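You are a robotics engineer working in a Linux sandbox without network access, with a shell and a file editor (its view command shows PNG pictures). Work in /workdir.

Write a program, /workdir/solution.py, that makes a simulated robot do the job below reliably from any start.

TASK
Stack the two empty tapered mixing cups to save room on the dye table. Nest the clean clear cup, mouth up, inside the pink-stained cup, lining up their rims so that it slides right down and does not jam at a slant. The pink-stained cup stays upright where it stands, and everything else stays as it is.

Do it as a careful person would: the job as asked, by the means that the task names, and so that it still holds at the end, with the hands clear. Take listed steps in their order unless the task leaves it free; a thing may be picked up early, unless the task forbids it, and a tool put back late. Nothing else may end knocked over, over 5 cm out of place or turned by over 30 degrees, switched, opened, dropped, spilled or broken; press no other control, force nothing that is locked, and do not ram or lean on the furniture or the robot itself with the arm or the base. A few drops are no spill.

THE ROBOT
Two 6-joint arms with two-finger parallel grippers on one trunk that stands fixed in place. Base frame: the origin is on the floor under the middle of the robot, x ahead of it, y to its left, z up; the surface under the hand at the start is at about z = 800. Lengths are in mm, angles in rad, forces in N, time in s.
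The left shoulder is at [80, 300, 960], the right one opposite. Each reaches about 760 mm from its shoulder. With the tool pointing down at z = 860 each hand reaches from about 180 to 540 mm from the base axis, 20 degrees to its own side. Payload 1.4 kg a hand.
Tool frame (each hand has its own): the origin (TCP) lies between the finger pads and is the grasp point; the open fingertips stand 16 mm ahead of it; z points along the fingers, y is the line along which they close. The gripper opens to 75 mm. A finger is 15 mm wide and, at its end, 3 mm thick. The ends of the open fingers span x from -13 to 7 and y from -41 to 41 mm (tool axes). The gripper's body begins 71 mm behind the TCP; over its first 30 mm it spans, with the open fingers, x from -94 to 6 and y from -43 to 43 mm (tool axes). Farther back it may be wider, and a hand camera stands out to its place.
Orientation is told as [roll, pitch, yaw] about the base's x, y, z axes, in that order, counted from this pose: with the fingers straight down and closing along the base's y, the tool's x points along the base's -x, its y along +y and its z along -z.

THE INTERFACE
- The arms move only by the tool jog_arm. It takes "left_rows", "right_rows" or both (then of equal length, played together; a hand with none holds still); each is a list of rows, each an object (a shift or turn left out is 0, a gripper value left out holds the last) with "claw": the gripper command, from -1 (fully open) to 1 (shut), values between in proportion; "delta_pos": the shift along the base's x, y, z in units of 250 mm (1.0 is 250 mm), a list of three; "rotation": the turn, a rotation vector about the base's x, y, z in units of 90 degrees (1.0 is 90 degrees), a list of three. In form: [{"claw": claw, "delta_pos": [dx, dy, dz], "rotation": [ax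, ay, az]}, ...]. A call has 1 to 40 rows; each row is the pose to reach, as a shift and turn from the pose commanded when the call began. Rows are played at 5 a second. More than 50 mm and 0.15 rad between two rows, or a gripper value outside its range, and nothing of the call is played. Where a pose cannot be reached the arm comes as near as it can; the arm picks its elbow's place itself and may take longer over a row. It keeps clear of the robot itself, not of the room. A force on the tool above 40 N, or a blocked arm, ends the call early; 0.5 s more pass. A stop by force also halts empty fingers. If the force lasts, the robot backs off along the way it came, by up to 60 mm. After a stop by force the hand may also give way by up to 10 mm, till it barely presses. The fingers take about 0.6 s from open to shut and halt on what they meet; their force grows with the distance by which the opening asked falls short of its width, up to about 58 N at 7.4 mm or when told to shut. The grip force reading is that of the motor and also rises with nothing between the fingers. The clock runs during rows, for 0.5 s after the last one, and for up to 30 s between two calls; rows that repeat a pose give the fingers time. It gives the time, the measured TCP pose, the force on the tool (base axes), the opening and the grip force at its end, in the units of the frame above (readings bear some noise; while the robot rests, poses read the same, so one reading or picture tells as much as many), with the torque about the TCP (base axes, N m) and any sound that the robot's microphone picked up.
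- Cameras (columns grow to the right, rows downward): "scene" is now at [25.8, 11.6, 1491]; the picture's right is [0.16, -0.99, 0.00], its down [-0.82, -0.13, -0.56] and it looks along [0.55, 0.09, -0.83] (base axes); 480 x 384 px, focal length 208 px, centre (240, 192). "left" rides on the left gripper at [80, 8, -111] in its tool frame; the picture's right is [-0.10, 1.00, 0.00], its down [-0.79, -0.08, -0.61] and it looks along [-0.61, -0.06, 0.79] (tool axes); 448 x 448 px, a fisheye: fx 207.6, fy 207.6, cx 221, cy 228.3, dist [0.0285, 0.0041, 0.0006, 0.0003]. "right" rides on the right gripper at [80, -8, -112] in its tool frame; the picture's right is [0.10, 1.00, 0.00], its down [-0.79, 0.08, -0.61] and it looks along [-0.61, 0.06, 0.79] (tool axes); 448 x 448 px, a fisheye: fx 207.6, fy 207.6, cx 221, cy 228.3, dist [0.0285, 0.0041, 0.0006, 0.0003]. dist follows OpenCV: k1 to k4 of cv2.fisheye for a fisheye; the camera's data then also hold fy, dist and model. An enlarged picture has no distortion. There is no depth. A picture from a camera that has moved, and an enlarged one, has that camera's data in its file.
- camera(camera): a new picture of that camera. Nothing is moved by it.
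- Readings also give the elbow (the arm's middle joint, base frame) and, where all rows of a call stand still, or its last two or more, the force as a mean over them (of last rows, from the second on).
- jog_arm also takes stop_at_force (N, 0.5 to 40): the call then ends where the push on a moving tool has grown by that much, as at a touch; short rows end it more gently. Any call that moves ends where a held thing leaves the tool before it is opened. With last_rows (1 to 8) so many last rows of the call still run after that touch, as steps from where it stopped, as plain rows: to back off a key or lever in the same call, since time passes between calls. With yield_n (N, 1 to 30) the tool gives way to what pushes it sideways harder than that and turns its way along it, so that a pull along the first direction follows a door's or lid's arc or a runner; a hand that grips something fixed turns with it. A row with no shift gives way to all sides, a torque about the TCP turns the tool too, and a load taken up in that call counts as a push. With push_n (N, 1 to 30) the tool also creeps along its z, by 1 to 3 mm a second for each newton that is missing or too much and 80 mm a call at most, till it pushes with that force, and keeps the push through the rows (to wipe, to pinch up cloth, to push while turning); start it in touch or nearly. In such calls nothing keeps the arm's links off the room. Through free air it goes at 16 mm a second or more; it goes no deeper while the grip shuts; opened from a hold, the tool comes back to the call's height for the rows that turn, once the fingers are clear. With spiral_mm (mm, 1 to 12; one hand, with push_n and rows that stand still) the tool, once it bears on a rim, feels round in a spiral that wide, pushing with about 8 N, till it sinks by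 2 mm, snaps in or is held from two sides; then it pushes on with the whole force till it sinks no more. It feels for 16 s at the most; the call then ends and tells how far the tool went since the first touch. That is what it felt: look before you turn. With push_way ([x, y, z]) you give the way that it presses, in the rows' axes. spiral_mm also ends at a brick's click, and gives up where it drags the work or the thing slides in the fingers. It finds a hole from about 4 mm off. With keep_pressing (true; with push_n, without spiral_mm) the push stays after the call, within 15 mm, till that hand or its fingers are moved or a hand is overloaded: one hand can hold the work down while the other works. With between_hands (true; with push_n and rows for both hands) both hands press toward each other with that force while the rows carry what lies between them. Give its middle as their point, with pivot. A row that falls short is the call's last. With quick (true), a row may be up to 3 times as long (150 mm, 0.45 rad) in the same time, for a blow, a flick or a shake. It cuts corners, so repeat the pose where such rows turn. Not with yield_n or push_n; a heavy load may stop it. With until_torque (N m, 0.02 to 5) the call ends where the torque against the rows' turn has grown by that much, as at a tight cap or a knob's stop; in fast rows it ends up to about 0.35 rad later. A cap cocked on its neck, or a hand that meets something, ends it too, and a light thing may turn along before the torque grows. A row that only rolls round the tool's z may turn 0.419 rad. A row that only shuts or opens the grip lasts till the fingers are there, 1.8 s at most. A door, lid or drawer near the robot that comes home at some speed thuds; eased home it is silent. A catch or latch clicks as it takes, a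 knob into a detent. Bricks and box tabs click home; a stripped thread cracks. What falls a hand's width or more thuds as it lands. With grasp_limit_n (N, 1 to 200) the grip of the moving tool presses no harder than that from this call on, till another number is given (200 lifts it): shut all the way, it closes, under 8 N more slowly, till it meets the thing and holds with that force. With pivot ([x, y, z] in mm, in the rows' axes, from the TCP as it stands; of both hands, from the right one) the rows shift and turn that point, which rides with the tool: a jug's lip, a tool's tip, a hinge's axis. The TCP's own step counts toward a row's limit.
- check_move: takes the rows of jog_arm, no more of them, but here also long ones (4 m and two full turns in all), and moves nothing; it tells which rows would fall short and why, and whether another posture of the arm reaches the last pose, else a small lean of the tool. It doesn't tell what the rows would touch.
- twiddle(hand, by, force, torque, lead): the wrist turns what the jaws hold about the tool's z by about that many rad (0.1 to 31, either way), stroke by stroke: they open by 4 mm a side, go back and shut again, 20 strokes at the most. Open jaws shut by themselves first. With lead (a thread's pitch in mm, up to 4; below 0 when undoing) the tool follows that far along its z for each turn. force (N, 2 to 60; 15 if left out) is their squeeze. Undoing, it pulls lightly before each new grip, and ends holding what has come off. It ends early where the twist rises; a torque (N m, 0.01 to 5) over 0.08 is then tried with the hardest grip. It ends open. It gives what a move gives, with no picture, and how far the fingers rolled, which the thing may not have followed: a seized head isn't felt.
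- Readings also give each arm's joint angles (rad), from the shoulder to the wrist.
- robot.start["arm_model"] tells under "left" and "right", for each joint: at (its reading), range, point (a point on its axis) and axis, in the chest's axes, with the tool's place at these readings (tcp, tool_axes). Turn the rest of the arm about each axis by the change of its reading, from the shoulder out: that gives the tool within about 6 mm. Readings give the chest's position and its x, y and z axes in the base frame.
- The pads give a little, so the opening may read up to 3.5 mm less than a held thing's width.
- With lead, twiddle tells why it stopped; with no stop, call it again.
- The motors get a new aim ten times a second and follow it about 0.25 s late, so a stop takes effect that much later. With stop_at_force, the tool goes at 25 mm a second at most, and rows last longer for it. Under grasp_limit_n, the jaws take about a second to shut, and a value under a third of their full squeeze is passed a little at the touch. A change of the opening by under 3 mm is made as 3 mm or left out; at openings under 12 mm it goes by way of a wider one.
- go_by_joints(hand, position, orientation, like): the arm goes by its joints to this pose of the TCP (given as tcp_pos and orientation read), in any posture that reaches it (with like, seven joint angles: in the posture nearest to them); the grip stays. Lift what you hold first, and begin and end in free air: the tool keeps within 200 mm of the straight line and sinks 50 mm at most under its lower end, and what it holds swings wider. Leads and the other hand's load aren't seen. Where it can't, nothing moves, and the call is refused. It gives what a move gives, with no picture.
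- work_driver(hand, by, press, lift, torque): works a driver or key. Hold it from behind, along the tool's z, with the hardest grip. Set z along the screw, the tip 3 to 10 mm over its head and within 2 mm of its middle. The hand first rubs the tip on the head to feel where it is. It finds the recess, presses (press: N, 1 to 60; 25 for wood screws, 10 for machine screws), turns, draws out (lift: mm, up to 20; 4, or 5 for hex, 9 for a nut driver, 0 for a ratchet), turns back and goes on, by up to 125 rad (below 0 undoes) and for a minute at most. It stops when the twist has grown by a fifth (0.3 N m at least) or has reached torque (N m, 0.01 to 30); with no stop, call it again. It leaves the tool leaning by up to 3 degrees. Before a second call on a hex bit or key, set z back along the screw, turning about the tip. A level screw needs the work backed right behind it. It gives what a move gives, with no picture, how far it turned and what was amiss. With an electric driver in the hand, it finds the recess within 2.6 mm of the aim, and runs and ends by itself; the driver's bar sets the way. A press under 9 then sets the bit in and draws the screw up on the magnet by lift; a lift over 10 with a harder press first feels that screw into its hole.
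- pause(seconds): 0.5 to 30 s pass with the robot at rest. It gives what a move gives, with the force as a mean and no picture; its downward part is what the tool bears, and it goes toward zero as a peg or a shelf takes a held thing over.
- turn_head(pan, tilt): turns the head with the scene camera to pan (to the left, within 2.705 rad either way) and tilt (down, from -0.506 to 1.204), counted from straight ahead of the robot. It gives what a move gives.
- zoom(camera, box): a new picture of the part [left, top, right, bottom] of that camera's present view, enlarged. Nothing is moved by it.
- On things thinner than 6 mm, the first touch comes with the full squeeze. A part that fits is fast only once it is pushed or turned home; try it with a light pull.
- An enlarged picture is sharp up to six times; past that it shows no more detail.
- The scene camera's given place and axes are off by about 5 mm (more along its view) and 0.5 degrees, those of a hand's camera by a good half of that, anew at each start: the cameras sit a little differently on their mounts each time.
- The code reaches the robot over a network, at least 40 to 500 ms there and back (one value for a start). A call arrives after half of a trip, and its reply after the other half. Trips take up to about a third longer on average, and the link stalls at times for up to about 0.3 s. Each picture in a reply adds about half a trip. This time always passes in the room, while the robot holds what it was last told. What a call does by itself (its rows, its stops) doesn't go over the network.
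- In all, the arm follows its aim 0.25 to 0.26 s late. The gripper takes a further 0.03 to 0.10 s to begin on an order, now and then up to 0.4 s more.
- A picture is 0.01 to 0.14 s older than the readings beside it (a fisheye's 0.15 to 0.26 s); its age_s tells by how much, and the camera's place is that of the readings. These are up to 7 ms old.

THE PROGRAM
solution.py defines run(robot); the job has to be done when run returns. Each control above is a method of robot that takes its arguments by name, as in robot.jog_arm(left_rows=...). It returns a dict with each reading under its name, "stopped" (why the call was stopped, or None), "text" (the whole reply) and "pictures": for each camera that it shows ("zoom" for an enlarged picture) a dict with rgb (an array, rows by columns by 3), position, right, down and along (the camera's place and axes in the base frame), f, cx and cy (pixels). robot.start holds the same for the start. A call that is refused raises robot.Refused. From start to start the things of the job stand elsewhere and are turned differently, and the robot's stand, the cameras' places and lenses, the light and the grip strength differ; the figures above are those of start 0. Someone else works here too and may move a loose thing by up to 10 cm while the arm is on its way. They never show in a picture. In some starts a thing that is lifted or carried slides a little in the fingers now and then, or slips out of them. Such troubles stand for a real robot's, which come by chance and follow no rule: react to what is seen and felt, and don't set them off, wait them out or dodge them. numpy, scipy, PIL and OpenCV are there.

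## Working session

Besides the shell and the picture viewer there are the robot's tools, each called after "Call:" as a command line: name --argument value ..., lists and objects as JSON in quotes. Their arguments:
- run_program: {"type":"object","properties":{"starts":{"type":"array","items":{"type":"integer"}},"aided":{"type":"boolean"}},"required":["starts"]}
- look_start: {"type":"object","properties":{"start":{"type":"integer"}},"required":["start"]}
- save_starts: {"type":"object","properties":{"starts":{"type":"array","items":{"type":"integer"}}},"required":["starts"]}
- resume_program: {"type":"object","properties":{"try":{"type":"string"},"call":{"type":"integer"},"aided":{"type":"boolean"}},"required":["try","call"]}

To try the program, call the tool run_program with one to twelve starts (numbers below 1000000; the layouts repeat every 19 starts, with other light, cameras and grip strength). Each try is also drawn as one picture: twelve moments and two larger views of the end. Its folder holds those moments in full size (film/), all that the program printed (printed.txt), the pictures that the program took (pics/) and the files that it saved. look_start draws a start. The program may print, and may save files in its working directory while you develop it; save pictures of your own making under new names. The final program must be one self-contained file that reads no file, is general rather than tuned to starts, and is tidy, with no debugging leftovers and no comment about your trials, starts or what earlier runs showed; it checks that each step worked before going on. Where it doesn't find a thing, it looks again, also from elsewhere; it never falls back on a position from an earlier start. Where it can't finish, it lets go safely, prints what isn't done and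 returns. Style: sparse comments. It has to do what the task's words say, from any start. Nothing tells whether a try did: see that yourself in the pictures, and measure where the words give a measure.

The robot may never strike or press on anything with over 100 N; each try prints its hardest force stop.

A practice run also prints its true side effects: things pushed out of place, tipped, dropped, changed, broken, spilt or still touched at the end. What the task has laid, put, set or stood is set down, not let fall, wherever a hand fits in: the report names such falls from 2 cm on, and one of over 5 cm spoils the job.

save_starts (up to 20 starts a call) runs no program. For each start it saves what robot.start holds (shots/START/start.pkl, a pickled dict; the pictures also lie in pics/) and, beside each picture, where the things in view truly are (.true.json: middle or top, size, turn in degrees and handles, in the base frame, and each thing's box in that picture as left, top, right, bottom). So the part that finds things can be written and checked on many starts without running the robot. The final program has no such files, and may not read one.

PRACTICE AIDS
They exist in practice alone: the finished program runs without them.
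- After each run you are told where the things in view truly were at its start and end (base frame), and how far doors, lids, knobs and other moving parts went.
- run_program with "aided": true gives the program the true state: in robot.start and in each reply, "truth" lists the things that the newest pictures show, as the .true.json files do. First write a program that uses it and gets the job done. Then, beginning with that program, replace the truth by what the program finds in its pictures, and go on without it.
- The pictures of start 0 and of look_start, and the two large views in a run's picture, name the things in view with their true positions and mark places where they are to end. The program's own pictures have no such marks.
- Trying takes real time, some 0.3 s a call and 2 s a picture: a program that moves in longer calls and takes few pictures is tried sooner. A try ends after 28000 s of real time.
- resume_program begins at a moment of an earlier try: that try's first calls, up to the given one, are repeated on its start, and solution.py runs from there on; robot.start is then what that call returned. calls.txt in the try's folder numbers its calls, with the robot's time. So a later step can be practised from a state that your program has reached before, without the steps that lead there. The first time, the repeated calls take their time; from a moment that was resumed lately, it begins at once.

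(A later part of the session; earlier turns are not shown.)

View /tmp/a.png

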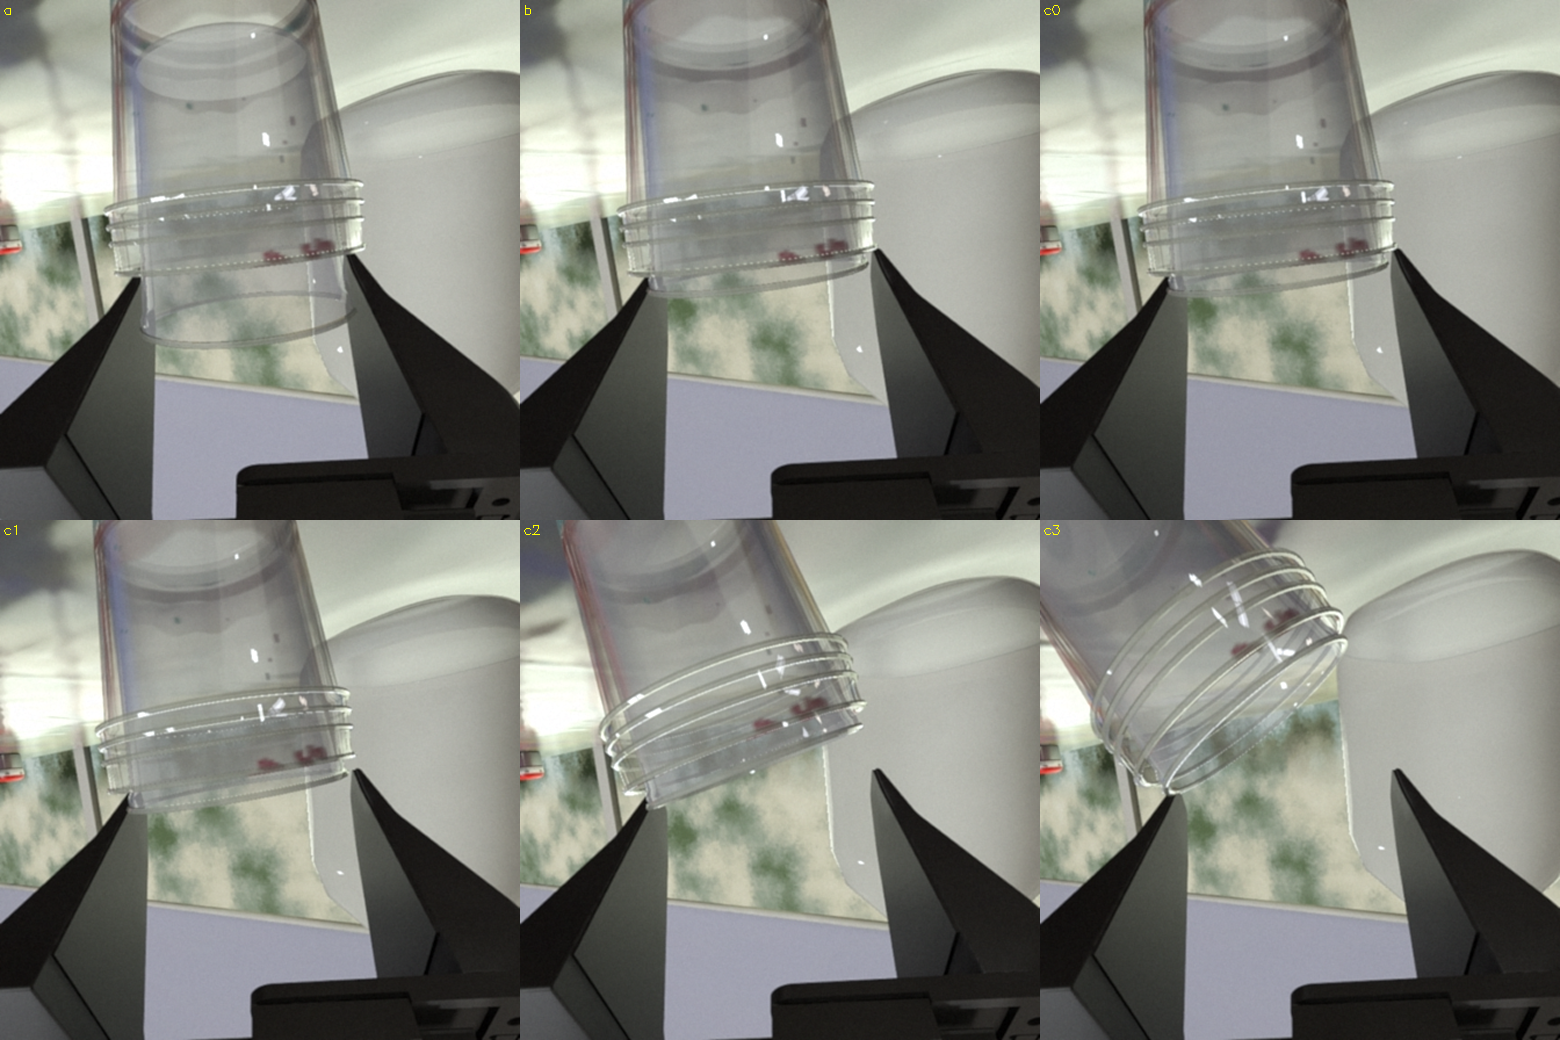

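```bash
cd /workdir; ls; ls dev runs; cat dev/core.py
```

```text
__pycache__
dev
pics
runs
shots
solution.py
start0
dev:
base.py
core.py
e1.py
e2.py
e3.py
e4.py
e5.py
e6.py
e7.py
e8.py
e9.py
fingerfit.py
job.py
log.py
mk.sh
mont.py
ov.py
sf.py
sf1.py
sf2.py
shapefit.py
show.py
t1.py
t2.py
vis.py

runs:
002_start0
003_start0
004_start0
005_start0
006_start0
007_start0
008_start1
008_start12
008_start14
008_start6
009_start0
009_start12
010_start0
011_start0
012_start0
013_start0
013_start1
013_start12
013_start6
014_start21
014_start24
014_start26
014_start28
014_start29
014_start30
015_start30
"""Nest the clear mixing cup in the pink-stained one. Lengths in mm, angles in rad."""
import cv2
import numpy as np
from scipy import ndimage
from scipy.spatial.transform import Rotation as Rot

TABLE = 800.0
UP = np.array([0.0, 0.0, 1.0])
TOOL_DOWN = np.diag([-1.0, 1.0, -1.0])

# Wall radii at foot and top; the rings (radius, height); the floor's arcs (radius, height, near side).
CLEAR = dict(height=80.0, foot=27.5, top=36.5, tube=1.05, side_points=20, least_score=0.42,
             rings=[(37.1, 79.7)], arcs=[(27.0, 0.0, True), (26.2, 1.1, True), (26.3, 1.6, False)])
STAINED = dict(height=83.0, foot=29.5, top=41.5, tube=0.9, side_points=20, least_score=0.48,
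               rings=[(40.5, 82.5), (41.0, 74.0), (41.0, 69.0), (40.9, 64.0)], arcs=[(29.7, 1.9, True)])
CLEAR_RIM = dict(CLEAR, side_points=0, arcs=[])

# A finger's outline from the hand camera: tool x, y outside the pad, tool z; and point counts.
FINGER = [((6, 4.0, 16), (6, 8.5, -8.4), 7), ((6, 8.5, -8.4), (6, 23.8, -45), 7),
          ((6, 0.0, 16), (-5.8, 0.0, 16), 3), ((-5.8, 0.0, 16), (-45, 2.4, -27), 10)]

ACROSS = np.arange(-10, 10.1, 0.5)
JOINT_LAG = np.array([3.2, 14.0, 8.5, 8.0, 5.0, 4.0]) / 1000
CAMERA_AXES = ('right', 'down', 'along')


class Setback(Exception):
    """A step did not go as planned."""


def unit(v):
    return v / np.linalg.norm(v, axis=-1, keepdims=True)


def turn(vector):
    return Rot.from_rotvec(vector).as_matrix()


def turn_between(a, b):
    w = np.cross(a, b)
    return turn(w * np.arctan2(np.linalg.norm(w), a @ b) / max(np.linalg.norm(w), 1e-12))


def rotvec(R):
    return Rot.from_matrix(R).as_rotvec()


def tool_axes(roll, pitch, yaw):
    return Rot.from_euler('xyz', [roll, pitch, yaw]).as_matrix() @ TOOL_DOWN


def grid(*ranges):
    return np.stack(np.meshgrid(*ranges), -1).reshape(-1, len(ranges)).astype(float)


# ---------------------------------------------------------------- pictures

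def project(pic, points):
    d = np.asarray(points, float) - pic['position']
    x, y, z = d @ pic['right'], d @ pic['down'], d @ pic['along']
    if 'dist' in pic:
        r = np.hypot(x, y) + 1e-9
        a = np.arctan2(r, z)
        scale = a * np.polyval([*pic['dist'][::-1], 1], a * a) / r
    else:
        scale = 1 / np.maximum(z, 1.0)
    return np.stack([pic['cx'] + pic['f'] * x * scale,
                     pic['cy'] + pic.get('fy', pic['f']) * y * scale], -1)


def sample(image, at):
    at = at.astype(np.float32) - 0.5
    return cv2.remap(image, at[..., 0], at[..., 1], cv2.INTER_LINEAR,
                     borderMode=cv2.BORDER_REPLICATE)


class Lines:
    """Points on a thing's visible lines, with tangents, tube radii and part numbers."""

    def __init__(self, parts):
        self.points = np.vstack([p for p, _, _ in parts])
        self.tangents = np.vstack([np.broadcast_to(t, p.shape) for p, t, _ in parts])
        self.tube = np.concatenate([np.full(len(p), w) for p, _, w in parts])
        self.part = np.concatenate([np.full(len(p), i) for i, (p, _, _) in enumerate(parts)])


class Cup:
    def __init__(self, shape, foot, axis=UP, score=0.0):
        self.shape, self.score = shape, score
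        self.foot, self.axis = np.array(foot, float), np.array(axis, float)

    @property
    def middle(self):
        return self.foot + self.axis * self.shape['height'] / 2

    @property
    def mouth(self):
        return self.foot + self.axis * self.shape['height']

    def apart(self, other):
        return np.linalg.norm((self.foot - other.foot)[:2])

    def moved(self, shift=0.0, R=np.eye(3), about=0.0):
        return Cup(self.shape, R @ (self.foot - about) + about + shift, R @ self.axis, self.score)

    def lines(self, eye):
        """The floor's edge, the two sides and the rings, as they show from eye."""
        shape, foot, axis = self.shape, self.foot, self.axis
        above = (eye - foot) @ axis
        toward = eye - foot - above * axis
        e1 = unit(toward)
        e2 = np.cross(axis, e1)

        def ring(a):
            return np.outer(np.cos(a), e1) + np.outer(np.sin(a), e2)

        slope = (shape['top'] - shape['foot']) / shape['height']
        side = np.arccos(np.clip((shape['foot'] + slope * above) / np.linalg.norm(toward), -0.9, 0.9))
        parts = []
        for r, z, near in shape['arcs']:
            a = np.linspace(-side, side, 20) if near else np.linspace(side + 0.2, 2 * np.pi - side - 0.2, 20)
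            parts.append((foot + z * axis + r * ring(a), ring(a + np.pi / 2), 0.0))
        z = np.linspace(8, shape['rings'][-1][1] - 6, shape['side_points'])[:, None]
        for e in ring(np.array([-side, side])):
            parts.append((foot + z * axis + (shape['foot'] + slope * z) * e, unit(axis + slope * e), 0.0))
        for i, (r, z) in enumerate(shape['rings']):
            a = np.linspace(-np.pi, np.pi, 28 if i else 56, endpoint=False)
            parts.append((foot + z * axis + r * ring(a), ring(a + np.pi / 2), shape['tube']))
        return Lines(parts)


class View:
    """A picture, prepared for matching lines against its edges."""

    def __init__(self, pic):
        self.pic, self.eye = pic, np.array(pic['position'], float)
        grey = 20 * np.sqrt(pic['rgb'].astype(np.float32).mean(2) + 8)
        self.grey = cv2.GaussianBlur(grey, (0, 0), 0.8)
        slopes = np.abs(cv2.Sobel(cv2.blur(self.grey, (1, 7)), cv2.CV_32F, 1, 0, ksize=1))
        self.grain = max(0.3, float(np.percentile(slopes, 40)))
        self.maps = {}

    def strength(self, slope):
        return slope ** 2 / (slope ** 2 + (3 * self.grain) ** 2)

    def trace(self, lines):
        """Each point's pixel, direction and normal, and how far it moves across with x, y and z."""
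        at = project(self.pic, lines.points)
        along = unit(project(self.pic, lines.points + 0.2 * lines.tangents) - at + 1e-9)
        normal = np.c_[-along[:, 1], along[:, 0]]
        gain = [((project(self.pic, lines.points + 0.1 * e) - at) * normal).sum(1) * 10 for e in np.eye(3)]
        return at, along, normal, np.stack(gain, 1)

    def edge_maps(self, spread):
        """Thinned edges in twelve directions, widened by spread pixels."""
        if spread not in self.maps:
            angles = np.arange(12) * np.pi / 12
            normals = np.c_[np.cos(angles), np.sin(angles)]
            y, x = np.mgrid[-7:8, -7:8]
            slopes = []
            for c, s in normals:
                n, t = x * c + y * s, y * c - x * s
                kernel = n * np.exp(-n * n / 1.2 - t * t / 18)
                slopes.append(np.abs(cv2.filter2D(self.grey, -1, kernel / (kernel * n).sum())))
            best = np.max(slopes, 0)
            pixels = np.dstack(np.indices(best.shape)[::-1]) + 0.5
            disc = cv2.getStructuringElement(cv2.MORPH_ELLIPSE, (2 * spread + 1,) * 2)
            maps = []
            for n, m in zip(normals, slopes):
                crest = (m >= sample(m, pixels + n)) & (m >= sample(m, pixels - n)) & (m > 0.8 * best)
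                edges = cv2.dilate((self.strength(m) * crest).astype(np.float32), disc)
                maps.append(np.pad(cv2.GaussianBlur(edges, (0, 0), spread / 2), 1, constant_values=0.25))
            self.maps[spread] = np.array(maps)
        return self.maps[spread]

    def match(self, lines, shifts, spread):
        """A rough score for each shift of the lines."""
        _, _, normal, gain = self.trace(lines)
        way = np.round(np.arctan2(normal[:, 1], normal[:, 0]) / np.pi * 12).astype(int) % 12
        maps = self.edge_maps(spread)
        half = normal * (lines.tube * np.linalg.norm(gain, axis=1))[:, None]
        middle = project(self.pic, lines.points + shifts[:, None]) + 1
        return sum(maps[way, at[..., 1].clip(0, maps.shape[1] - 1), at[..., 0].clip(0, maps.shape[2] - 1)].mean(1)
                   for at in ((middle - half).astype(int), (middle + half).astype(int)))

    def evidence(self, lines):
        """The strength of an edge, or of a tube's two edges, at offsets across each point."""
        at, along, normal, gain = self.trace(lines)

        def slope(offset):
            c = at[:, None] + (ACROSS + offset)[..., None] * normal[:, None]
            n, t = 0.75 * normal[:, None], along[:, None]
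            return sum(sample(self.grey, c + k * t + n) - sample(self.grey, c + k * t - n)
                       for k in (-3, -1.5, 0, 1.5, 3)) / 7.5

        half = np.maximum(lines.tube * np.linalg.norm(gain, axis=1), 1.4)[:, None] * (lines.tube[:, None] > 0)
        a, b = slope(-half), slope(half)
        d = np.sqrt(np.abs(a * b)) * np.where((a * b > 0) & (half > 0), np.clip(half / 2 - 0.4, 0, 1), 1)
        crest = d >= ndimage.maximum_filter1d(d, 7, axis=1)
        rank = np.sqrt(d / (ndimage.maximum_filter1d(d, 21, axis=1) + 1e-6))
        seen = ((at > 3) & (at < np.array(self.grey.shape[::-1]) - 3)).all(1)
        return self.strength(d) * crest * rank * seen[:, None], gain, seen


def pull_to_edges(strength, J, prior, rest, width):
    """The step that draws points with motion J to nearby edges, and how well each then lies."""
    x = np.zeros(J.shape[1])
    for _ in range(8):
        w = strength * np.exp(-0.5 * ((ACROSS - (J @ x)[:, None]) / width) ** 2)
        total = w.sum(1)
        aim = w @ ACROSS / (total + 1e-9)
        weight = total / (total + 0.25) / width ** 2
        x = np.linalg.solve(J.T @ (weight[:, None] * J) + np.diag(prior), J.T @ (weight * aim) + prior * rest)
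    return x, (strength * np.exp(-0.5 * (ACROSS - (J @ x)[:, None]) ** 2)).max(1)


def best_shifts(shifts, scores, count, apart):
    scores, chosen = scores.copy(), []
    while len(chosen) < count and scores.max() > 0:
        chosen.append(shifts[scores.argmax()])
        scores[np.linalg.norm(shifts - chosen[-1], axis=1) < apart] = 0
    return chosen


def likeliest(cups):
    return max(cups, key=lambda cup: cup.score)


def fit_cup(view, guess, lean=0.1, rise=30.0, widths=(3, 2, 1.2, 0.8)):
    """The cup's pose near guess; lean and rise tell how far its axis and height are in doubt."""
    cup = guess
    prior = 1 / np.array([30, 30, rise, lean, lean, lean]) ** 2
    for width in widths:
        lines = cup.lines(view.eye)
        strength, gain, seen = view.evidence(lines)
        J = np.c_[gain, np.cross(lines.points - cup.middle, gain)]
        rest = np.r_[guess.middle - cup.middle, np.cross(cup.axis, guess.axis)]
        x, hit = pull_to_edges(strength, J, prior, rest, width)
        cup = cup.moved(x[:3], turn(x[3:]), cup.middle)
    cup.score = hit.sum() / max(seen.sum(), 0.8 * len(seen))
    cup.parts = np.array([hit[lines.part == k].mean() for k in np.unique(lines.part)])  #DBG
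    cup.hit = hit  #DBG
    return cup


def best_fit(view, seeds, allowed=lambda cup: True):
    """The best allowed fit from the seeds and from hops around the best so far, or None."""
    fits = [cup for cup in (fit_cup(view, seed) for seed in seeds) if allowed(cup)]
    random = np.random.default_rng(0)
    for lift in (-5, 5, 0, 0, 0, 0) * 6 if fits else ():
        best = likeliest(fits)
        shift = lift * best.axis + random.normal(0, 0.8, 3) + random.normal(0, 3) * unit(best.middle - view.eye)
        cup = fit_cup(view, best.moved(shift, turn(random.normal(0, 0.02, 3)), best.mouth), widths=(2, 1.2, 0.8))
        fits += [cup] if allowed(cup) else []
    return likeliest(fits) if fits else None


def search_cup(view, guess, reach):
    """The best fit within about reach of guess."""
    ray = guess.middle - view.eye
    step = 4 * (ray @ view.pic['along']) / view.pic['f']
    ray = unit(ray)
    side = unit(np.cross(ray, view.pic['down']))
    across, deep = (np.linspace(-reach, reach, 2 * int(reach / s) + 3) for s in (step, 2 * step))
    shifts = grid(across, across, deep) @ [side, np.cross(ray, side), ray]
    seeds = [guess]
    for lean in (-0.04, 0, 0.04):
        cup = guess.moved(0, turn(lean * side), guess.middle)
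        scores = view.match(cup.lines(view.eye), shifts, 3)
        seeds += [cup.moved(s) for s in best_shifts(shifts, scores, 6, 2 * step)]
    return best_fit(view, seeds)


def search_table(view, shape, centre, half, rise):
    """The likeliest upright cups within half of centre, on a table that may lie off by rise."""
    count = int(np.ceil(half / 50))
    size = half / count
    steps, tiles = np.arange(-size, size, 3), size * np.arange(1 - count, count, 2)
    tile = grid(steps, steps, np.arange(-rise, rise + 1, 4))
    feet = np.r_[centre[:2], TABLE] + grid(tiles, tiles, [0])
    scores = np.concatenate([view.match(Cup(shape, foot).lines(view.eye), tile, 1) for foot in feet])
    places = best_shifts(np.vstack([foot + tile for foot in feet]), scores, 10, min(20, half / 3))
    fits = (fit_cup(view, Cup(shape, place), 0.003 + rise / 500, 0.3 + rise) for place in places)
    return sorted(fits, key=lambda cup: -cup.score)


def search_inside(view, outer):
    """The clear cup as it sits in the outer cup, judged by its rim; None if no rim shows there."""
    def fits_in(shift):
        return (shift[..., 2] > 3) & (np.hypot(shift[..., 0], shift[..., 1]) < 2 + 0.3 * shift[..., 2])

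    flush = Cup(CLEAR_RIM, outer.mouth - CLEAR['height'] * outer.axis, outer.axis)
    shifts = grid(np.arange(-14, 14.1, 1.0), np.arange(-14, 14.1, 1.0), np.arange(3.5, 45, 0.75))
    shifts = shifts[fits_in(shifts)]
    scores = view.match(flush.lines(view.eye), shifts, 2)
    seeds = [flush.moved(s) for s in best_shifts(shifts, scores, 20, 2)]
    rim = best_fit(view, seeds, lambda rim: fits_in(rim.mouth - outer.mouth))
    return rim and Cup(CLEAR, rim.foot, rim.axis, rim.score)


def finger_lines(tcp, R, opening):
    parts = []
    for a, b, count in FINGER:
        for side in (-1, 1):
            start, end = ((np.add(p, [0, opening / 2, 0]) * [1, side, 1]) @ R.T + tcp for p in (a, b))
            share = (np.arange(count)[:, None] + 0.5) / count
            parts.append((start + share * (end - start), unit(end - start), 0.0))
    return Lines(parts)


def fit_fingers(view, tcp, R, opening):
    """How far the fingers show from where they should, and how well they match."""
    steps = np.arange(-12, 12.1, 1.5)
    shifts = grid(steps, steps, steps)
    scores = view.match(finger_lines(tcp, R, opening), shifts, 3)
    fits = []
    for shift in best_shifts(shifts, scores, 4, 4):
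        for width in (3.0, 1.5, 0.8):
            strength, gain, _ = view.evidence(finger_lines(tcp + shift, R, opening))
            x, hit = pull_to_edges(strength, gain, np.full(3, 0.05), -shift, width)
            shift = shift + x
        fits.append((shift, hit.mean()))
    return max(fits, key=lambda fit: fit[1])


# ---------------------------------------------------------------- the arm

class Chain:
    """An arm's kinematics."""

    def __init__(self, model, chest, chest_axes):
        self.used = [i for i, axis in enumerate(model['axis']) if np.any(axis)]
        self.at = np.array(model['at'])[self.used]
        self.low, self.high = np.array(model['range'])[self.used].T
        self.point = np.array(model['point'])[self.used] @ chest_axes + chest
        self.axis = unit(np.array(model['axis'], float)[self.used] @ chest_axes)
        self.tcp = np.array(model['tcp']) @ chest_axes + chest
        self.tool = Rot.from_matrix((np.array(model['tool_axes']) @ chest_axes).T).as_matrix()

    def forward(self, q):
        R, t, axes, points = np.eye(3), np.zeros(3), [], []
        for step, point, axis in zip(turn(self.axis * (q - self.at)[:, None]), self.point, self.axis):
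            axes.append(R @ axis)
            points.append(R @ point + t)
            t, R = R @ (point - step @ point) + t, R @ step
        return R @ self.tcp + t, R @ self.tool, np.array(axes), np.array(points)

    def inverse(self, tcp, R, q):
        """Joint angles for a pose, and by how much they miss it."""
        for _ in range(60):
            p, now, axes, points = self.forward(q)
            error = np.r_[tcp - p, 200 * rotvec(R @ now.T)]
            if np.linalg.norm(error) < 0.01:
                break
            J = np.vstack([np.cross(axes, p - points).T, 200 * axes.T])
            step = np.linalg.solve(J.T @ J + 25 * np.eye(6), J.T @ error)
            q = np.clip(q + step * min(1, 0.3 / (np.abs(step).max() + 1e-12)), self.low, self.high)
        return q, np.linalg.norm(error)


class Arm:
    """Moves a hand along straight lines, leading each joint by its lag from friction."""

    def __init__(self, robot, side):
        start = robot.start
        self.robot, self.side = robot, side
        self.chain = Chain(start['arm_model'][side], np.array(start['chest position']),
                           np.array(start['chest axes']))
        self.level = np.eye(3)  # turns the tool's axes as read into its axes as seen
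        self.read(start)
        self.asked = self.tcp, self.R

    @property
    def axes(self):
        return self.level @ self.R

    def read(self, reply):
        self.tcp = np.array(reply[self.side + '_tcp_pos'], float)
        self.R = tool_axes(*reply[self.side + '_orientation'])
        self.opening = reply[self.side + '_opening']
        self.squeeze = reply[self.side + '_gripper_force']
        joints = np.array(reply[self.side + '_joint angles'])[self.chain.used]
        self.q = self.chain.inverse(self.tcp, self.R, joints)[0]

    def reaches(self, tcp, axes):
        return self.chain.inverse(tcp, self.level.T @ axes, self.q)[1] < 0.5

    def play(self, poses, claw=None, **options):
        for first in range(0, len(poses), 40):
            part = poses[first:first + 40]
            rows = [{'delta_pos': ((p - self.asked[0]) / 250).tolist(),
                     'rotation': (rotvec(R @ self.asked[1].T) / (np.pi / 2)).tolist()} for p, R in part]
            if claw is not None:
                rows = [dict(row, claw=claw) for row in rows]
            reply = self.robot.jog_arm(**{self.side + '_rows': rows}, **options)
            self.read(reply)
            if reply['stopped']:
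                self.asked = self.tcp, self.R
                raise Setback(reply['stopped'])
            self.asked = part[-1]

    def move(self, tcp, axes=None, step=20.0):
        shift = tcp - self.tcp
        spin = np.zeros(3) if axes is None else rotvec(self.level.T @ axes @ self.R.T)
        length = max(np.linalg.norm(shift) / step, np.linalg.norm(spin) / 0.08)
        count = int(np.ceil(1.5 * length)) + 2
        lead = self.chain.inverse(*self.asked, self.q)[0] - self.q
        q = anchor = self.q
        poses = [self.asked]
        for u in np.arange(1, count + 1) / count:
            u = u * u * (3 - 2 * u)
            q = self.chain.inverse(self.tcp + u * shift, turn(u * spin) @ self.R, q)[0]
            moving = np.abs(q - anchor) > 0.15 * JOINT_LAG
            lead = np.where(moving, np.sign(q - anchor) * JOINT_LAG, lead)
            anchor = np.where(moving, q, anchor)
            (p0, R0), (p1, R1) = poses[-1], self.chain.forward(q + lead)[:2]
            w = rotvec(R1 @ R0.T)
            pieces = int(max(np.linalg.norm(p1 - p0) / min(45, step + 5), np.linalg.norm(w) / 0.13)) + 1
            poses += [(p0 + k * (p1 - p0), turn(k * w) @ R0) for k in np.arange(1, pieces + 1) / pieces]
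        self.play(poses[1:] + poses[-1:] * 3)

    def grip(self, claw, rows, **options):
        self.play([self.asked] * rows, claw, **options)


def around(cup, margin):
    """Points that enclose a cup with a margin."""
    e1 = unit(np.cross(cup.axis, [0.6, 0.8, 0.0] if abs(cup.axis[2]) > 0.5 else UP))
    a = np.arange(8) * np.pi / 4
    ring = np.outer(np.cos(a), e1) + np.outer(np.sin(a), np.cross(cup.axis, e1))
    return np.vstack([cup.foot - margin * cup.axis + (cup.shape['foot'] + margin) * ring,
                      cup.mouth + margin * cup.axis + (cup.shape['top'] + margin) * ring])


class HeadEye:
    def __init__(self, robot):
        self.robot = robot
        self.pic = robot.start['pictures']['scene']

    def face(self, point):
        x, y, z = point - self.pic['position']
        self.robot.turn_head(pan=float(np.arctan2(y, x)), tilt=float(min(np.arctan2(-z, np.hypot(x, y)), 1.2)))
        self.pic = self.robot.camera(camera='scene')['pictures']['scene']

    def view(self, points):
        """An enlarged picture around points."""
        size = np.array(self.pic['rgb'].shape[1::-1], float)
        at = project(self.pic, points).clip(0, size)
        share = np.clip((np.ptp(at, axis=0) / size).max(), 1 / 6, 0.9)
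        corner = np.clip((at.min(0) + at.max(0) - share * size) / 2, 0, (1 - share) * size)
        box = np.r_[corner, corner + share * size].tolist()
        return View(self.robot.zoom(camera='scene', box=box)['pictures']['zoom'])


class HandEye:
    """A hand's camera. Its pictures are placed so that they agree with the hand's fingers."""

    def __init__(self, robot, arm):
        self.robot, self.arm = robot, arm
        pic = robot.start['pictures'][arm.side]
        self.size = np.array(pic['rgb'].shape[1::-1], float)
        self.lens = dict(pic, position=np.zeros(3), **dict(zip(CAMERA_AXES, np.eye(3))))
        self.place = (pic['position'] - arm.tcp) @ arm.R
        self.axes = np.array([pic[k] for k in CAMERA_AXES]) @ arm.R
        self.error = np.zeros(3)
        self.calibrated = False

    def view(self, points):
        """An enlarged picture around points. Its window is square, so a strip is enough to set it."""
        arm = self.arm
        rays = ((points - arm.tcp) @ arm.axes - self.place + self.error) @ self.axes.T
        flat = (rays[:, :2] / np.maximum(rays[:, 2:], 1.0)).clip(-1.8, 1.8)
        (x, y), half = (flat.min(0) + flat.max(0)) / 2, max(np.ptp(flat, axis=0).max() / 2, 0.2)
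        ends = project(self.lens, [[x, y - half, 1], [x, y + half, 1]]).clip(1, self.size - 1)
        box = [ends[:, 0].mean() - 1, ends[0, 1], ends[:, 0].mean() + 1, ends[1, 1]]
        pic = self.robot.zoom(camera=arm.side, box=[float(v) for v in box])['pictures']['zoom']
        arm.R = Rot.from_matrix(np.array([pic[k] for k in CAMERA_AXES]).T @ self.axes).as_matrix()
        arm.tcp = pic['position'] - arm.R @ self.place
        arm.q = arm.chain.inverse(arm.tcp, arm.R, arm.q)[0]
        position = arm.tcp + arm.axes @ (self.place - self.error)
        return View(dict(pic, position=position, **dict(zip(CAMERA_AXES, self.axes @ arm.axes.T))))

    def calibrate(self):
        arm = self.arm
        points = finger_lines(arm.tcp, arm.axes, arm.opening).points
        view = self.view(np.vstack([points + s for s in grid([-8, 8], [-8, 8], [-8, 8])]))
        shift, score = fit_fingers(view, arm.tcp, arm.axes, arm.opening)
        dbg('calib', round(score, 2), shift @ arm.axes)  #DBG
        if score < 0.55:
            raise Setback('the hand camera does not show the fingers')
        self.error, self.calibrated = self.error + shift @ arm.axes, True
```

```bash
cd /workdir; cat dev/job.py; cat dev/log.py; cat dev/mk.sh; cat dev/ov.py
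```

```text
# ---------------------------------------------------------------- the job

WORK_AREA = np.array([600.0, 0.0, TABLE])
GRIP_POINT = np.array([-5.0, 0.0, 4.0])  # where the clear cup's mouth is to lie in the tool
GRIP_FORCE = 10.0
NESTED = 5.0  # how far the nested cup's rim stands above the other's
CARRY = 108.0  # how far the cup is lifted to clear the other's rim
SAFE_HEIGHT = TABLE + 175.0


def tip_depth(axes, point):
    """How far the fingertips reach below a point given in the tool's frame."""
    return max((axes @ (point - [7.0, y, 16.0]))[2] for y in (-37.0, 37.0))


def forward(axes):
    return unit(axes[:, 2] * [1, 1, 0])


def is_nested(cup, goal):
    return (cup.mouth - goal.mouth) @ goal.axis < NESTED + 3.5 and np.linalg.norm(cup.axis - goal.axis) < 0.07


class Job:
    def __init__(self, robot):
        self.arm = Arm(robot, 'left')
        self.hand, self.head = HandEye(robot, self.arm), HeadEye(robot)
        self.shoulder = self.arm.chain.point[0]
        self.held = None  # the clear cup in the tool's frame
        self.pitch = np.radians(64)
        self.spot = None  # where the clear cup stood on the table

    # -- looking

    def look_over(self, eye, centre, half, rise=0):
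        """The cups in a patch of the table, each told by a picture of its own."""
        view = eye.view(centre + grid([-half, half], [-half, half], [0, 85]))
        keep('wide', view, None, None)  #DBG
        cups, tried = [], []
        for shape in (STAINED, CLEAR):
            for guess in search_table(view, shape, centre, half + 40, rise)[:3]:
                if guess.score < 0.42 or any(guess.apart(other) < 30 for other in tried):
                    continue
                tried.append(guess)
                close = eye.view(around(guess, 15))
                stained, clear = (search_table(close, s, guess.foot, 15, rise)[0] for s in (STAINED, CLEAR))
                keep('head', close, guess, None)  #DBG
                dbg('cand', guess.foot, guess.score, 'stained', stained.score, 'clear', clear.score)  #DBG
                if stained.score > 0.55:
                    cups.append(stained)
                elif clear.score > 0.6:
                    cups.append(clear)
                if cups and cups[-1].shape is shape:
                    break
        return cups

    def survey(self):
        """The stained cup, and the clear one if it stands apart from it."""
        def best(shape):
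            return max((cup for cup in cups if cup.shape is shape), key=lambda cup: cup.score, default=None)

        def complete():
            return best(STAINED) and (self.held or best(CLEAR))

        self.head.face(WORK_AREA)
        cups = self.look_over(self.head, WORK_AREA, 200)
        patches = WORK_AREA + grid([-120, 120], [-130, 130], [0])
        if not complete():
            self.stand_aside()
        for patch in patches:
            if not complete():
                self.head.face(patch)
                cups += self.look_over(self.head, patch, 120)
        for patch in patches:
            if not complete():
                cups += self.look_over(self.hand, patch, 120, 32)
        if not best(STAINED):
            raise Setback('the pink-stained cup is not in sight')
        return best(CLEAR), best(STAINED)

    def sight(self, guess, reach, trust=0.0):
        """A cup at rest as the hand sees it. Its seeming lean tells how the hand truly stands."""
        arm = self.arm
        view = self.hand.view(around(guess, reach))
        cup = search_cup(view, guess, reach)
        keep('sight', view, guess, cup, arm)  #DBG
        dbg('sight', 'clear' if cup.shape is CLEAR else 'stained', 'mouth', cup.mouth, 'off', cup.mouth - guess.mouth, 'lean', np.degrees(cup.axis[:2]), 'tool', (cup.mouth - arm.tcp) @ arm.axes, cup.score)  #DBG
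        if cup.score < cup.shape['least_score'] or np.linalg.norm(cup.axis - guess.axis) > 0.2:
            raise Setback('a cup is not where it was seen')
        change = turn(trust * rotvec(turn_between(cup.axis, guess.axis)))
        arm.level = change @ arm.level
        mouth = cup.moved(0, change, arm.tcp).mouth
        return Cup(cup.shape, mouth - cup.shape['height'] * guess.axis, guess.axis, cup.score)

    def in_hand(self):
        return self.held.moved(self.arm.tcp, self.arm.axes)

    def check_hold(self):
        """Measure how the cup lies in the fingers now."""
        arm, guess = self.arm, self.in_hand()
        for reach in (8, 20):
            if not 60 < arm.opening < 74.5:
                break
            view = self.hand.view(around(guess, reach))
            cup = search_cup(view, guess, reach)
            keep('held', view, guess, cup, arm)  #DBG
            dbg('held', arm.tcp, 'tool', (cup.mouth - arm.tcp) @ arm.axes, 'lean', np.degrees(cup.axis[:2]), np.degrees(cup.axis @ arm.axes)[1:], cup.score, arm.opening, arm.squeeze)  #DBG
            if cup.score > CLEAR['least_score']:
                self.held = cup.moved(-arm.tcp).moved(0, arm.axes.T)
                return
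        self.held = None
        raise Setback('the clear cup is not in the fingers')

    # -- moving

    def facing(self, point, pitch, swing=0.0):
        x, y, _ = point - self.shoulder
        return tool_axes(0, -pitch, np.arctan2(y, x) + swing)

    def carrying(self, point, swing=0.0):
        """Tool axes that face point and keep what is held upright."""
        axes = self.facing(point, self.pitch, swing)
        return turn_between(axes @ self.held.axis, UP) @ axes if self.held else axes

    def bring(self, point, axes, step):
        """Bring the held cup's axis over point, with its mouth at that height."""
        aim = axes @ (self.held.foot + 20 * self.held.axis)
        self.arm.move(point - np.r_[aim[:2], (axes @ self.held.mouth)[2]], axes, step)

    def rise(self):
        arm = self.arm
        top = self.spot.mouth[2] + CARRY if self.held else SAFE_HEIGHT
        if arm.tcp[2] < top - 8:
            arm.move(np.r_[arm.tcp[:2], top], step=12)

    def stand_aside(self):
        """Take the hand out of the head's view, to where its own camera overlooks the table."""
        self.rise()
        place = np.r_[self.shoulder[:2] + [450, 0], max(self.arm.tcp[2], SAFE_HEIGHT)]
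        self.arm.move(place, self.carrying(place, -0.6), 15 if self.held else 25)

    def choose_grip(self, cup, goal):
        """A lean of the tool that reaches both cups, and a way in that passes the stained cup."""
        def reaches(pitch, other, spare, swing=0.0):
            axes = self.facing(other.foot, pitch, swing)
            return all(self.arm.reaches(other.mouth + out * forward(axes) + up * UP, axes)
                       for out, up in ((-45, 0), (spare, CARRY)))

        def room(swing):
            back = -forward(self.facing(cup.foot, self.pitch, swing))[:2]
            offset = (goal.foot - cup.foot)[:2]
            return min(100.0, np.linalg.norm(offset - np.clip(offset @ back, 0, 200) * back))

        pitches = [pitch for spare in (20, 0) for pitch in np.radians([64, 68, 72, 76, 58, 52])
                   if reaches(pitch, cup, spare) and reaches(pitch, goal, spare)]
        if not pitches:
            raise Setback('a cup is out of reach')
        self.pitch = pitches[0]
        swings = [s for s in (0, -0.2, 0.2, -0.4, 0.4, -0.6, 0.6) if s == 0 or reaches(self.pitch, cup, 0, s)]
        return turn_between(UP, cup.axis) @ self.facing(cup.foot, self.pitch, max(swings, key=room))

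    # -- the steps

    def pick(self, cup, goal):
        """Take the clear cup across its rim, sliding the open fingers on from behind."""
        arm, inside = self.arm, cup.apart(goal) < 45
        axes = self.choose_grip(cup, goal)
        dbg('pitch', np.degrees(self.pitch), forward(axes))  #DBG
        spare = cup.mouth[2] - goal.mouth[2] - tip_depth(axes, GRIP_POINT) - 2 if inside else 0
        grip = GRIP_POINT + min(spare, 0) * UP @ axes

        def approach(back, up, step):
            arm.move(cup.mouth - axes @ grip - back * forward(axes) + up * UP, axes, step)

        def miss():
            return np.abs((cup.mouth - arm.tcp) @ arm.axes - grip)

        self.rise()
        approach(45, 60, 25)
        if not self.hand.calibrated:
            self.hand.calibrate()
        cup = self.sight(cup, 24, 0.8)
        approach(40, 0, 12)
        cup = self.sight(cup, 9, 0.7)
        for _ in range(3):
            approach(22, 0, 6)
            cup = self.sight(cup, 6, 0.3)
            if miss()[1] < 2.5:
                break
        for _ in range(4):
            approach(0, 0, 6)
            cup = self.sight(cup, 6)
            if (miss() < [3.0, 4.0, 4.0]).all():
                break
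        if miss().max() > 6:
            raise Setback('the fingers did not come to the rim')
        if not inside:
            self.spot = cup
        self.held = cup.moved(-arm.tcp).moved(0, arm.axes.T)
        arm.grip(1, 8, grasp_limit_n=GRIP_FORCE)
        self.check_hold()
        arm.move(arm.tcp + 25 * cup.axis, step=8)
        self.check_hold()
        self.rise()
        self.check_hold()

    def place(self, goal):
        """Lower the held cup into the stained one till the fingers are at its rim, and let go."""
        arm = self.arm

        def lower(height, step):
            self.bring(goal.mouth + height * UP, self.carrying(goal.foot), step)
            self.check_hold()

        def offset():
            cup = self.in_hand()
            return np.linalg.norm((cup.foot + 20 * cup.axis - goal.mouth)[:2])

        def tip_gap():
            return arm.tcp[2] - tip_depth(arm.axes, np.zeros(3)) - goal.mouth[2]

        axes = self.carrying(goal.foot)
        over = np.r_[goal.foot[:2], self.spot.mouth[2] + CARRY]
        if not arm.reaches(over - axes @ self.held.mouth, axes):
            self.set_down(goal)
            raise Setback('the stained cup is out of reach with this grip')
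        self.bring(over, axes, 15)
        self.check_hold()
        goal = self.sight(goal, 20, 0.7)
        for height, within in ((92, 4.0), (48, 2.0)):
            for _ in range(3):
                lower(height, 8)
                goal = self.sight(goal, 7, 0.5)
                dbg('gap', height, self.in_hand().mouth - goal.mouth, self.in_hand().foot - goal.foot)  #DBG
                if offset() < within:
                    break
            if offset() > within + 3:
                raise Setback('the cups are not lined up')
        for _ in range(4):
            lower(tip_depth(self.carrying(goal.foot), self.held.mouth) + 2.5, 6)
            goal = self.sight(goal, 6)
            dbg('gap', tip_gap(), self.in_hand().mouth - goal.mouth, self.in_hand().foot - goal.foot)  #DBG
            if -1.5 < tip_gap() < 5.5:
                break
        if tip_gap() > 9 or offset() > 6:
            raise Setback('the clear cup does not go down')
        self.let_go()
        return goal

    def let_go(self):
        self.held = None
        self.arm.grip(-1, 5)
        self.arm.move(self.arm.tcp + 30 * UP, step=8)

    def set_down(self, goal=None):
        """Stand the held cup back where it was taken from."""
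        spot = self.spot
        if goal and spot.apart(goal) < 110:
            spot = spot.moved(unit((spot.foot - goal.foot) * [1, 1, 0]) * (110 - spot.apart(goal)))
        self.rise()
        axes = self.carrying(spot.foot)
        self.bring(spot.mouth + CARRY * UP, axes, 15)
        self.bring(spot.mouth + 15 * UP, axes, 10)
        self.check_hold()
        self.bring(spot.mouth - 2 * UP, axes, 4)
        self.let_go()

    def inspect(self, goal):
        """Both cups, seen from a little above the stained one's rim."""
        arm = self.arm
        axes = self.facing(goal.foot, self.pitch)
        for back, up in ((40, 62), (20, 80), (60, 75)):
            place = goal.mouth - back * forward(axes) + up * UP
            if np.linalg.norm(place - arm.tcp) > 80:
                self.rise()
                arm.move(np.r_[place[:2], arm.tcp[2]], axes, 25)
            arm.move(place, axes, 12)
            if not self.hand.calibrated:
                self.hand.calibrate()
            goal = self.sight(goal, 20, 0.5)
            view = self.hand.view(goal.mouth + grid([-42, 42], [-42, 42], [-15, 45]))
            cup = search_inside(view, goal)
            keep('inside', view, goal, cup, arm)  #DBG
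            dbg('inside', cup and (cup.mouth - goal.mouth, np.degrees(cup.axis[:2]), round(float(cup.score), 2)))  #DBG
            if cup and cup.score > 0.6:
                return cup, goal
        raise Setback('the clear cup shows neither on the table nor in the stained cup')

    def attempt(self):
        cup, goal = self.survey()
        if cup and not self.held:
            self.pick(cup, goal)
        if self.held:
            goal = self.place(goal)
        for _ in range(2):
            cup, goal = self.inspect(goal)
            if is_nested(cup, goal):
                return
            self.pick(cup, goal)
            goal = self.place(goal)
        raise Setback('the clear cup does not slide right down')

    def recover(self):
        if self.held:
            self.check_hold()
        else:
            self.arm.grip(-1, 4)
        self.stand_aside()


def run(robot):
    job = Job(robot)
    troubles = (Setback, robot.Refused)

    def succeeds(step):
        try:
            step()
        except troubles as trouble:
            dbg('SETBACK', step.__name__, trouble)  #DBG
            reasons.append(trouble)
            return False
        return True

    reasons = []
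    for _ in range(6):
        if succeeds(job.attempt):
            succeeds(job.stand_aside)
            print('The clear cup is nested in the pink-stained cup.')
            return
        why = reasons[-1]
        succeeds(job.recover) or succeeds(job.recover)
    if job.held:
        succeeds(job.set_down)
        succeeds(job.recover)
    print('Not done: the clear cup is not nested in the pink-stained cup, since', why)
import pickle
np.set_printoptions(precision=1, suppress=True, linewidth=220)
class Spy:
    def __init__(s, robot):
        s.r = robot; s.start = robot.start; s.Refused = robot.Refused; s.truth = {}; s.pics = []; s.n = 0; s.last = robot.start; s.log = []; s.note(robot.start)
    def note(s, r):
        for t in r.get('truth') or []:
            if 'cup' in t['name']: s.truth[t['name'].split()[0]] = t
        if 'left_tcp_pos' in r: s.last = r
    def __getattr__(s, name):
        def f(**k):
            r = getattr(s.r, name)(**k); s.n += 1; s.note(r)
            if r.get('stopped'): dbg('STOP', r['stopped'][:140])
            return r
        return f
    def t(s, name='clear'):
        t = s.truth.get(name)
        return f"[{name[0]} {[int(v) for v in t['centre']]} t{t['tilt']}]" if t else ''
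SPY = None
def dbg(*a):
    SPY.log.append(' '.join([str(SPY.n)]+[('%.2f' % x if isinstance(x, (float, np.floating)) else str(x)) for x in a]+[SPY.t(), SPY.t('stained')]))
def keep(tag, view, guess, fit, arm=None):
    c = lambda k: None if k is None else dict(name='clear' if k.shape is CLEAR else 'stained', foot=k.foot, axis=k.axis, score=k.score)
    SPY.pics.append(dict(call=SPY.n, tag=tag, pic=view.pic, guess=c(guess), fit=c(fit), truth=dict(SPY.truth),
                         tool=None if arm is None else (arm.tcp, arm.axes, arm.opening, arm.level)))
_run = run
def run(robot):
    global SPY
    SPY = Spy(robot)
    try: _run(SPY)
    finally:
        pickle.dump(SPY.pics, open('pics.pkl', 'wb')); open('log.txt', 'w').write('\n'.join(SPY.log)+'\n')
cat /workdir/dev/core.py /workdir/dev/job.py /workdir/dev/log.py > /workdir/solution.py && python3 -m py_compile /workdir/solution.py
import pickle,sys,cv2,numpy as np
exec(open('/workdir/dev/core.py').read())
np.set_printoptions(precision=1, suppress=True, linewidth=220)
def load(run): return pickle.load(open(f'/workdir/runs/{run}/pics.pkl','rb'))
def cup_of(d): return Cup(CLEAR if d['name']=='clear' else STAINED,d['foot'],d['axis'],d['score'])
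def draw(pic,cups,size,dots=True):
    im=pic['rgb'][:,:,::-1]; k=size/im.shape[1]
    im=cv2.resize(im,None,fx=k,fy=k,interpolation=cv2.INTER_CUBIC)
    for c in cups:
        at=project(pic,c.lines(np.array(pic['position'])).points)*k
        hit=getattr(c,'hit',np.ones(len(at)))
        for p,h in zip(at,hit): cv2.circle(im,(int(p[0]*16-8),int(p[1]*16-8)),20,(0,255,0) if h>.4 else (0,0,255),-1,cv2.LINE_AA,4)
    if im.shape[0]==im.shape[1]: im=im[::-1,::-1]
    return np.ascontiguousarray(np.pad(im,((0,size-im.shape[0]),(0,0),(0,0))))
def sheet(ims,cols):
    while len(ims)%cols: ims.append(np.zeros_like(ims[0]))
    cv2.imwrite('/tmp/a.png',np.vstack([np.hstack(ims[i:i+cols]) for i in range(0,len(ims),cols)]))
if __name__=='__main__':
    cols,size=int(sys.argv[1]),int(sys.argv[2]); ims=[]
    for a in sys.argv[3:]:
        run,calls=a.split(':'); D=load(run)
        for c in calls.split(','):
            raw=c.endswith('r'); d=[x for x in D if x['call']==int(c.rstrip('r'))][-1]
            cups=[] if raw or not d['fit'] else [fit_cup(View(d['pic']),cup_of(d['fit']),0.01)]
            im=draw(d['pic'],cups,size); cv2.putText(im,f"{run[4:]} {c} f{d['pic']['f']:.0f}",(3,16),0,.5,(0,255,255),1); ims.append(im)
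    sheet(ims,cols)
```

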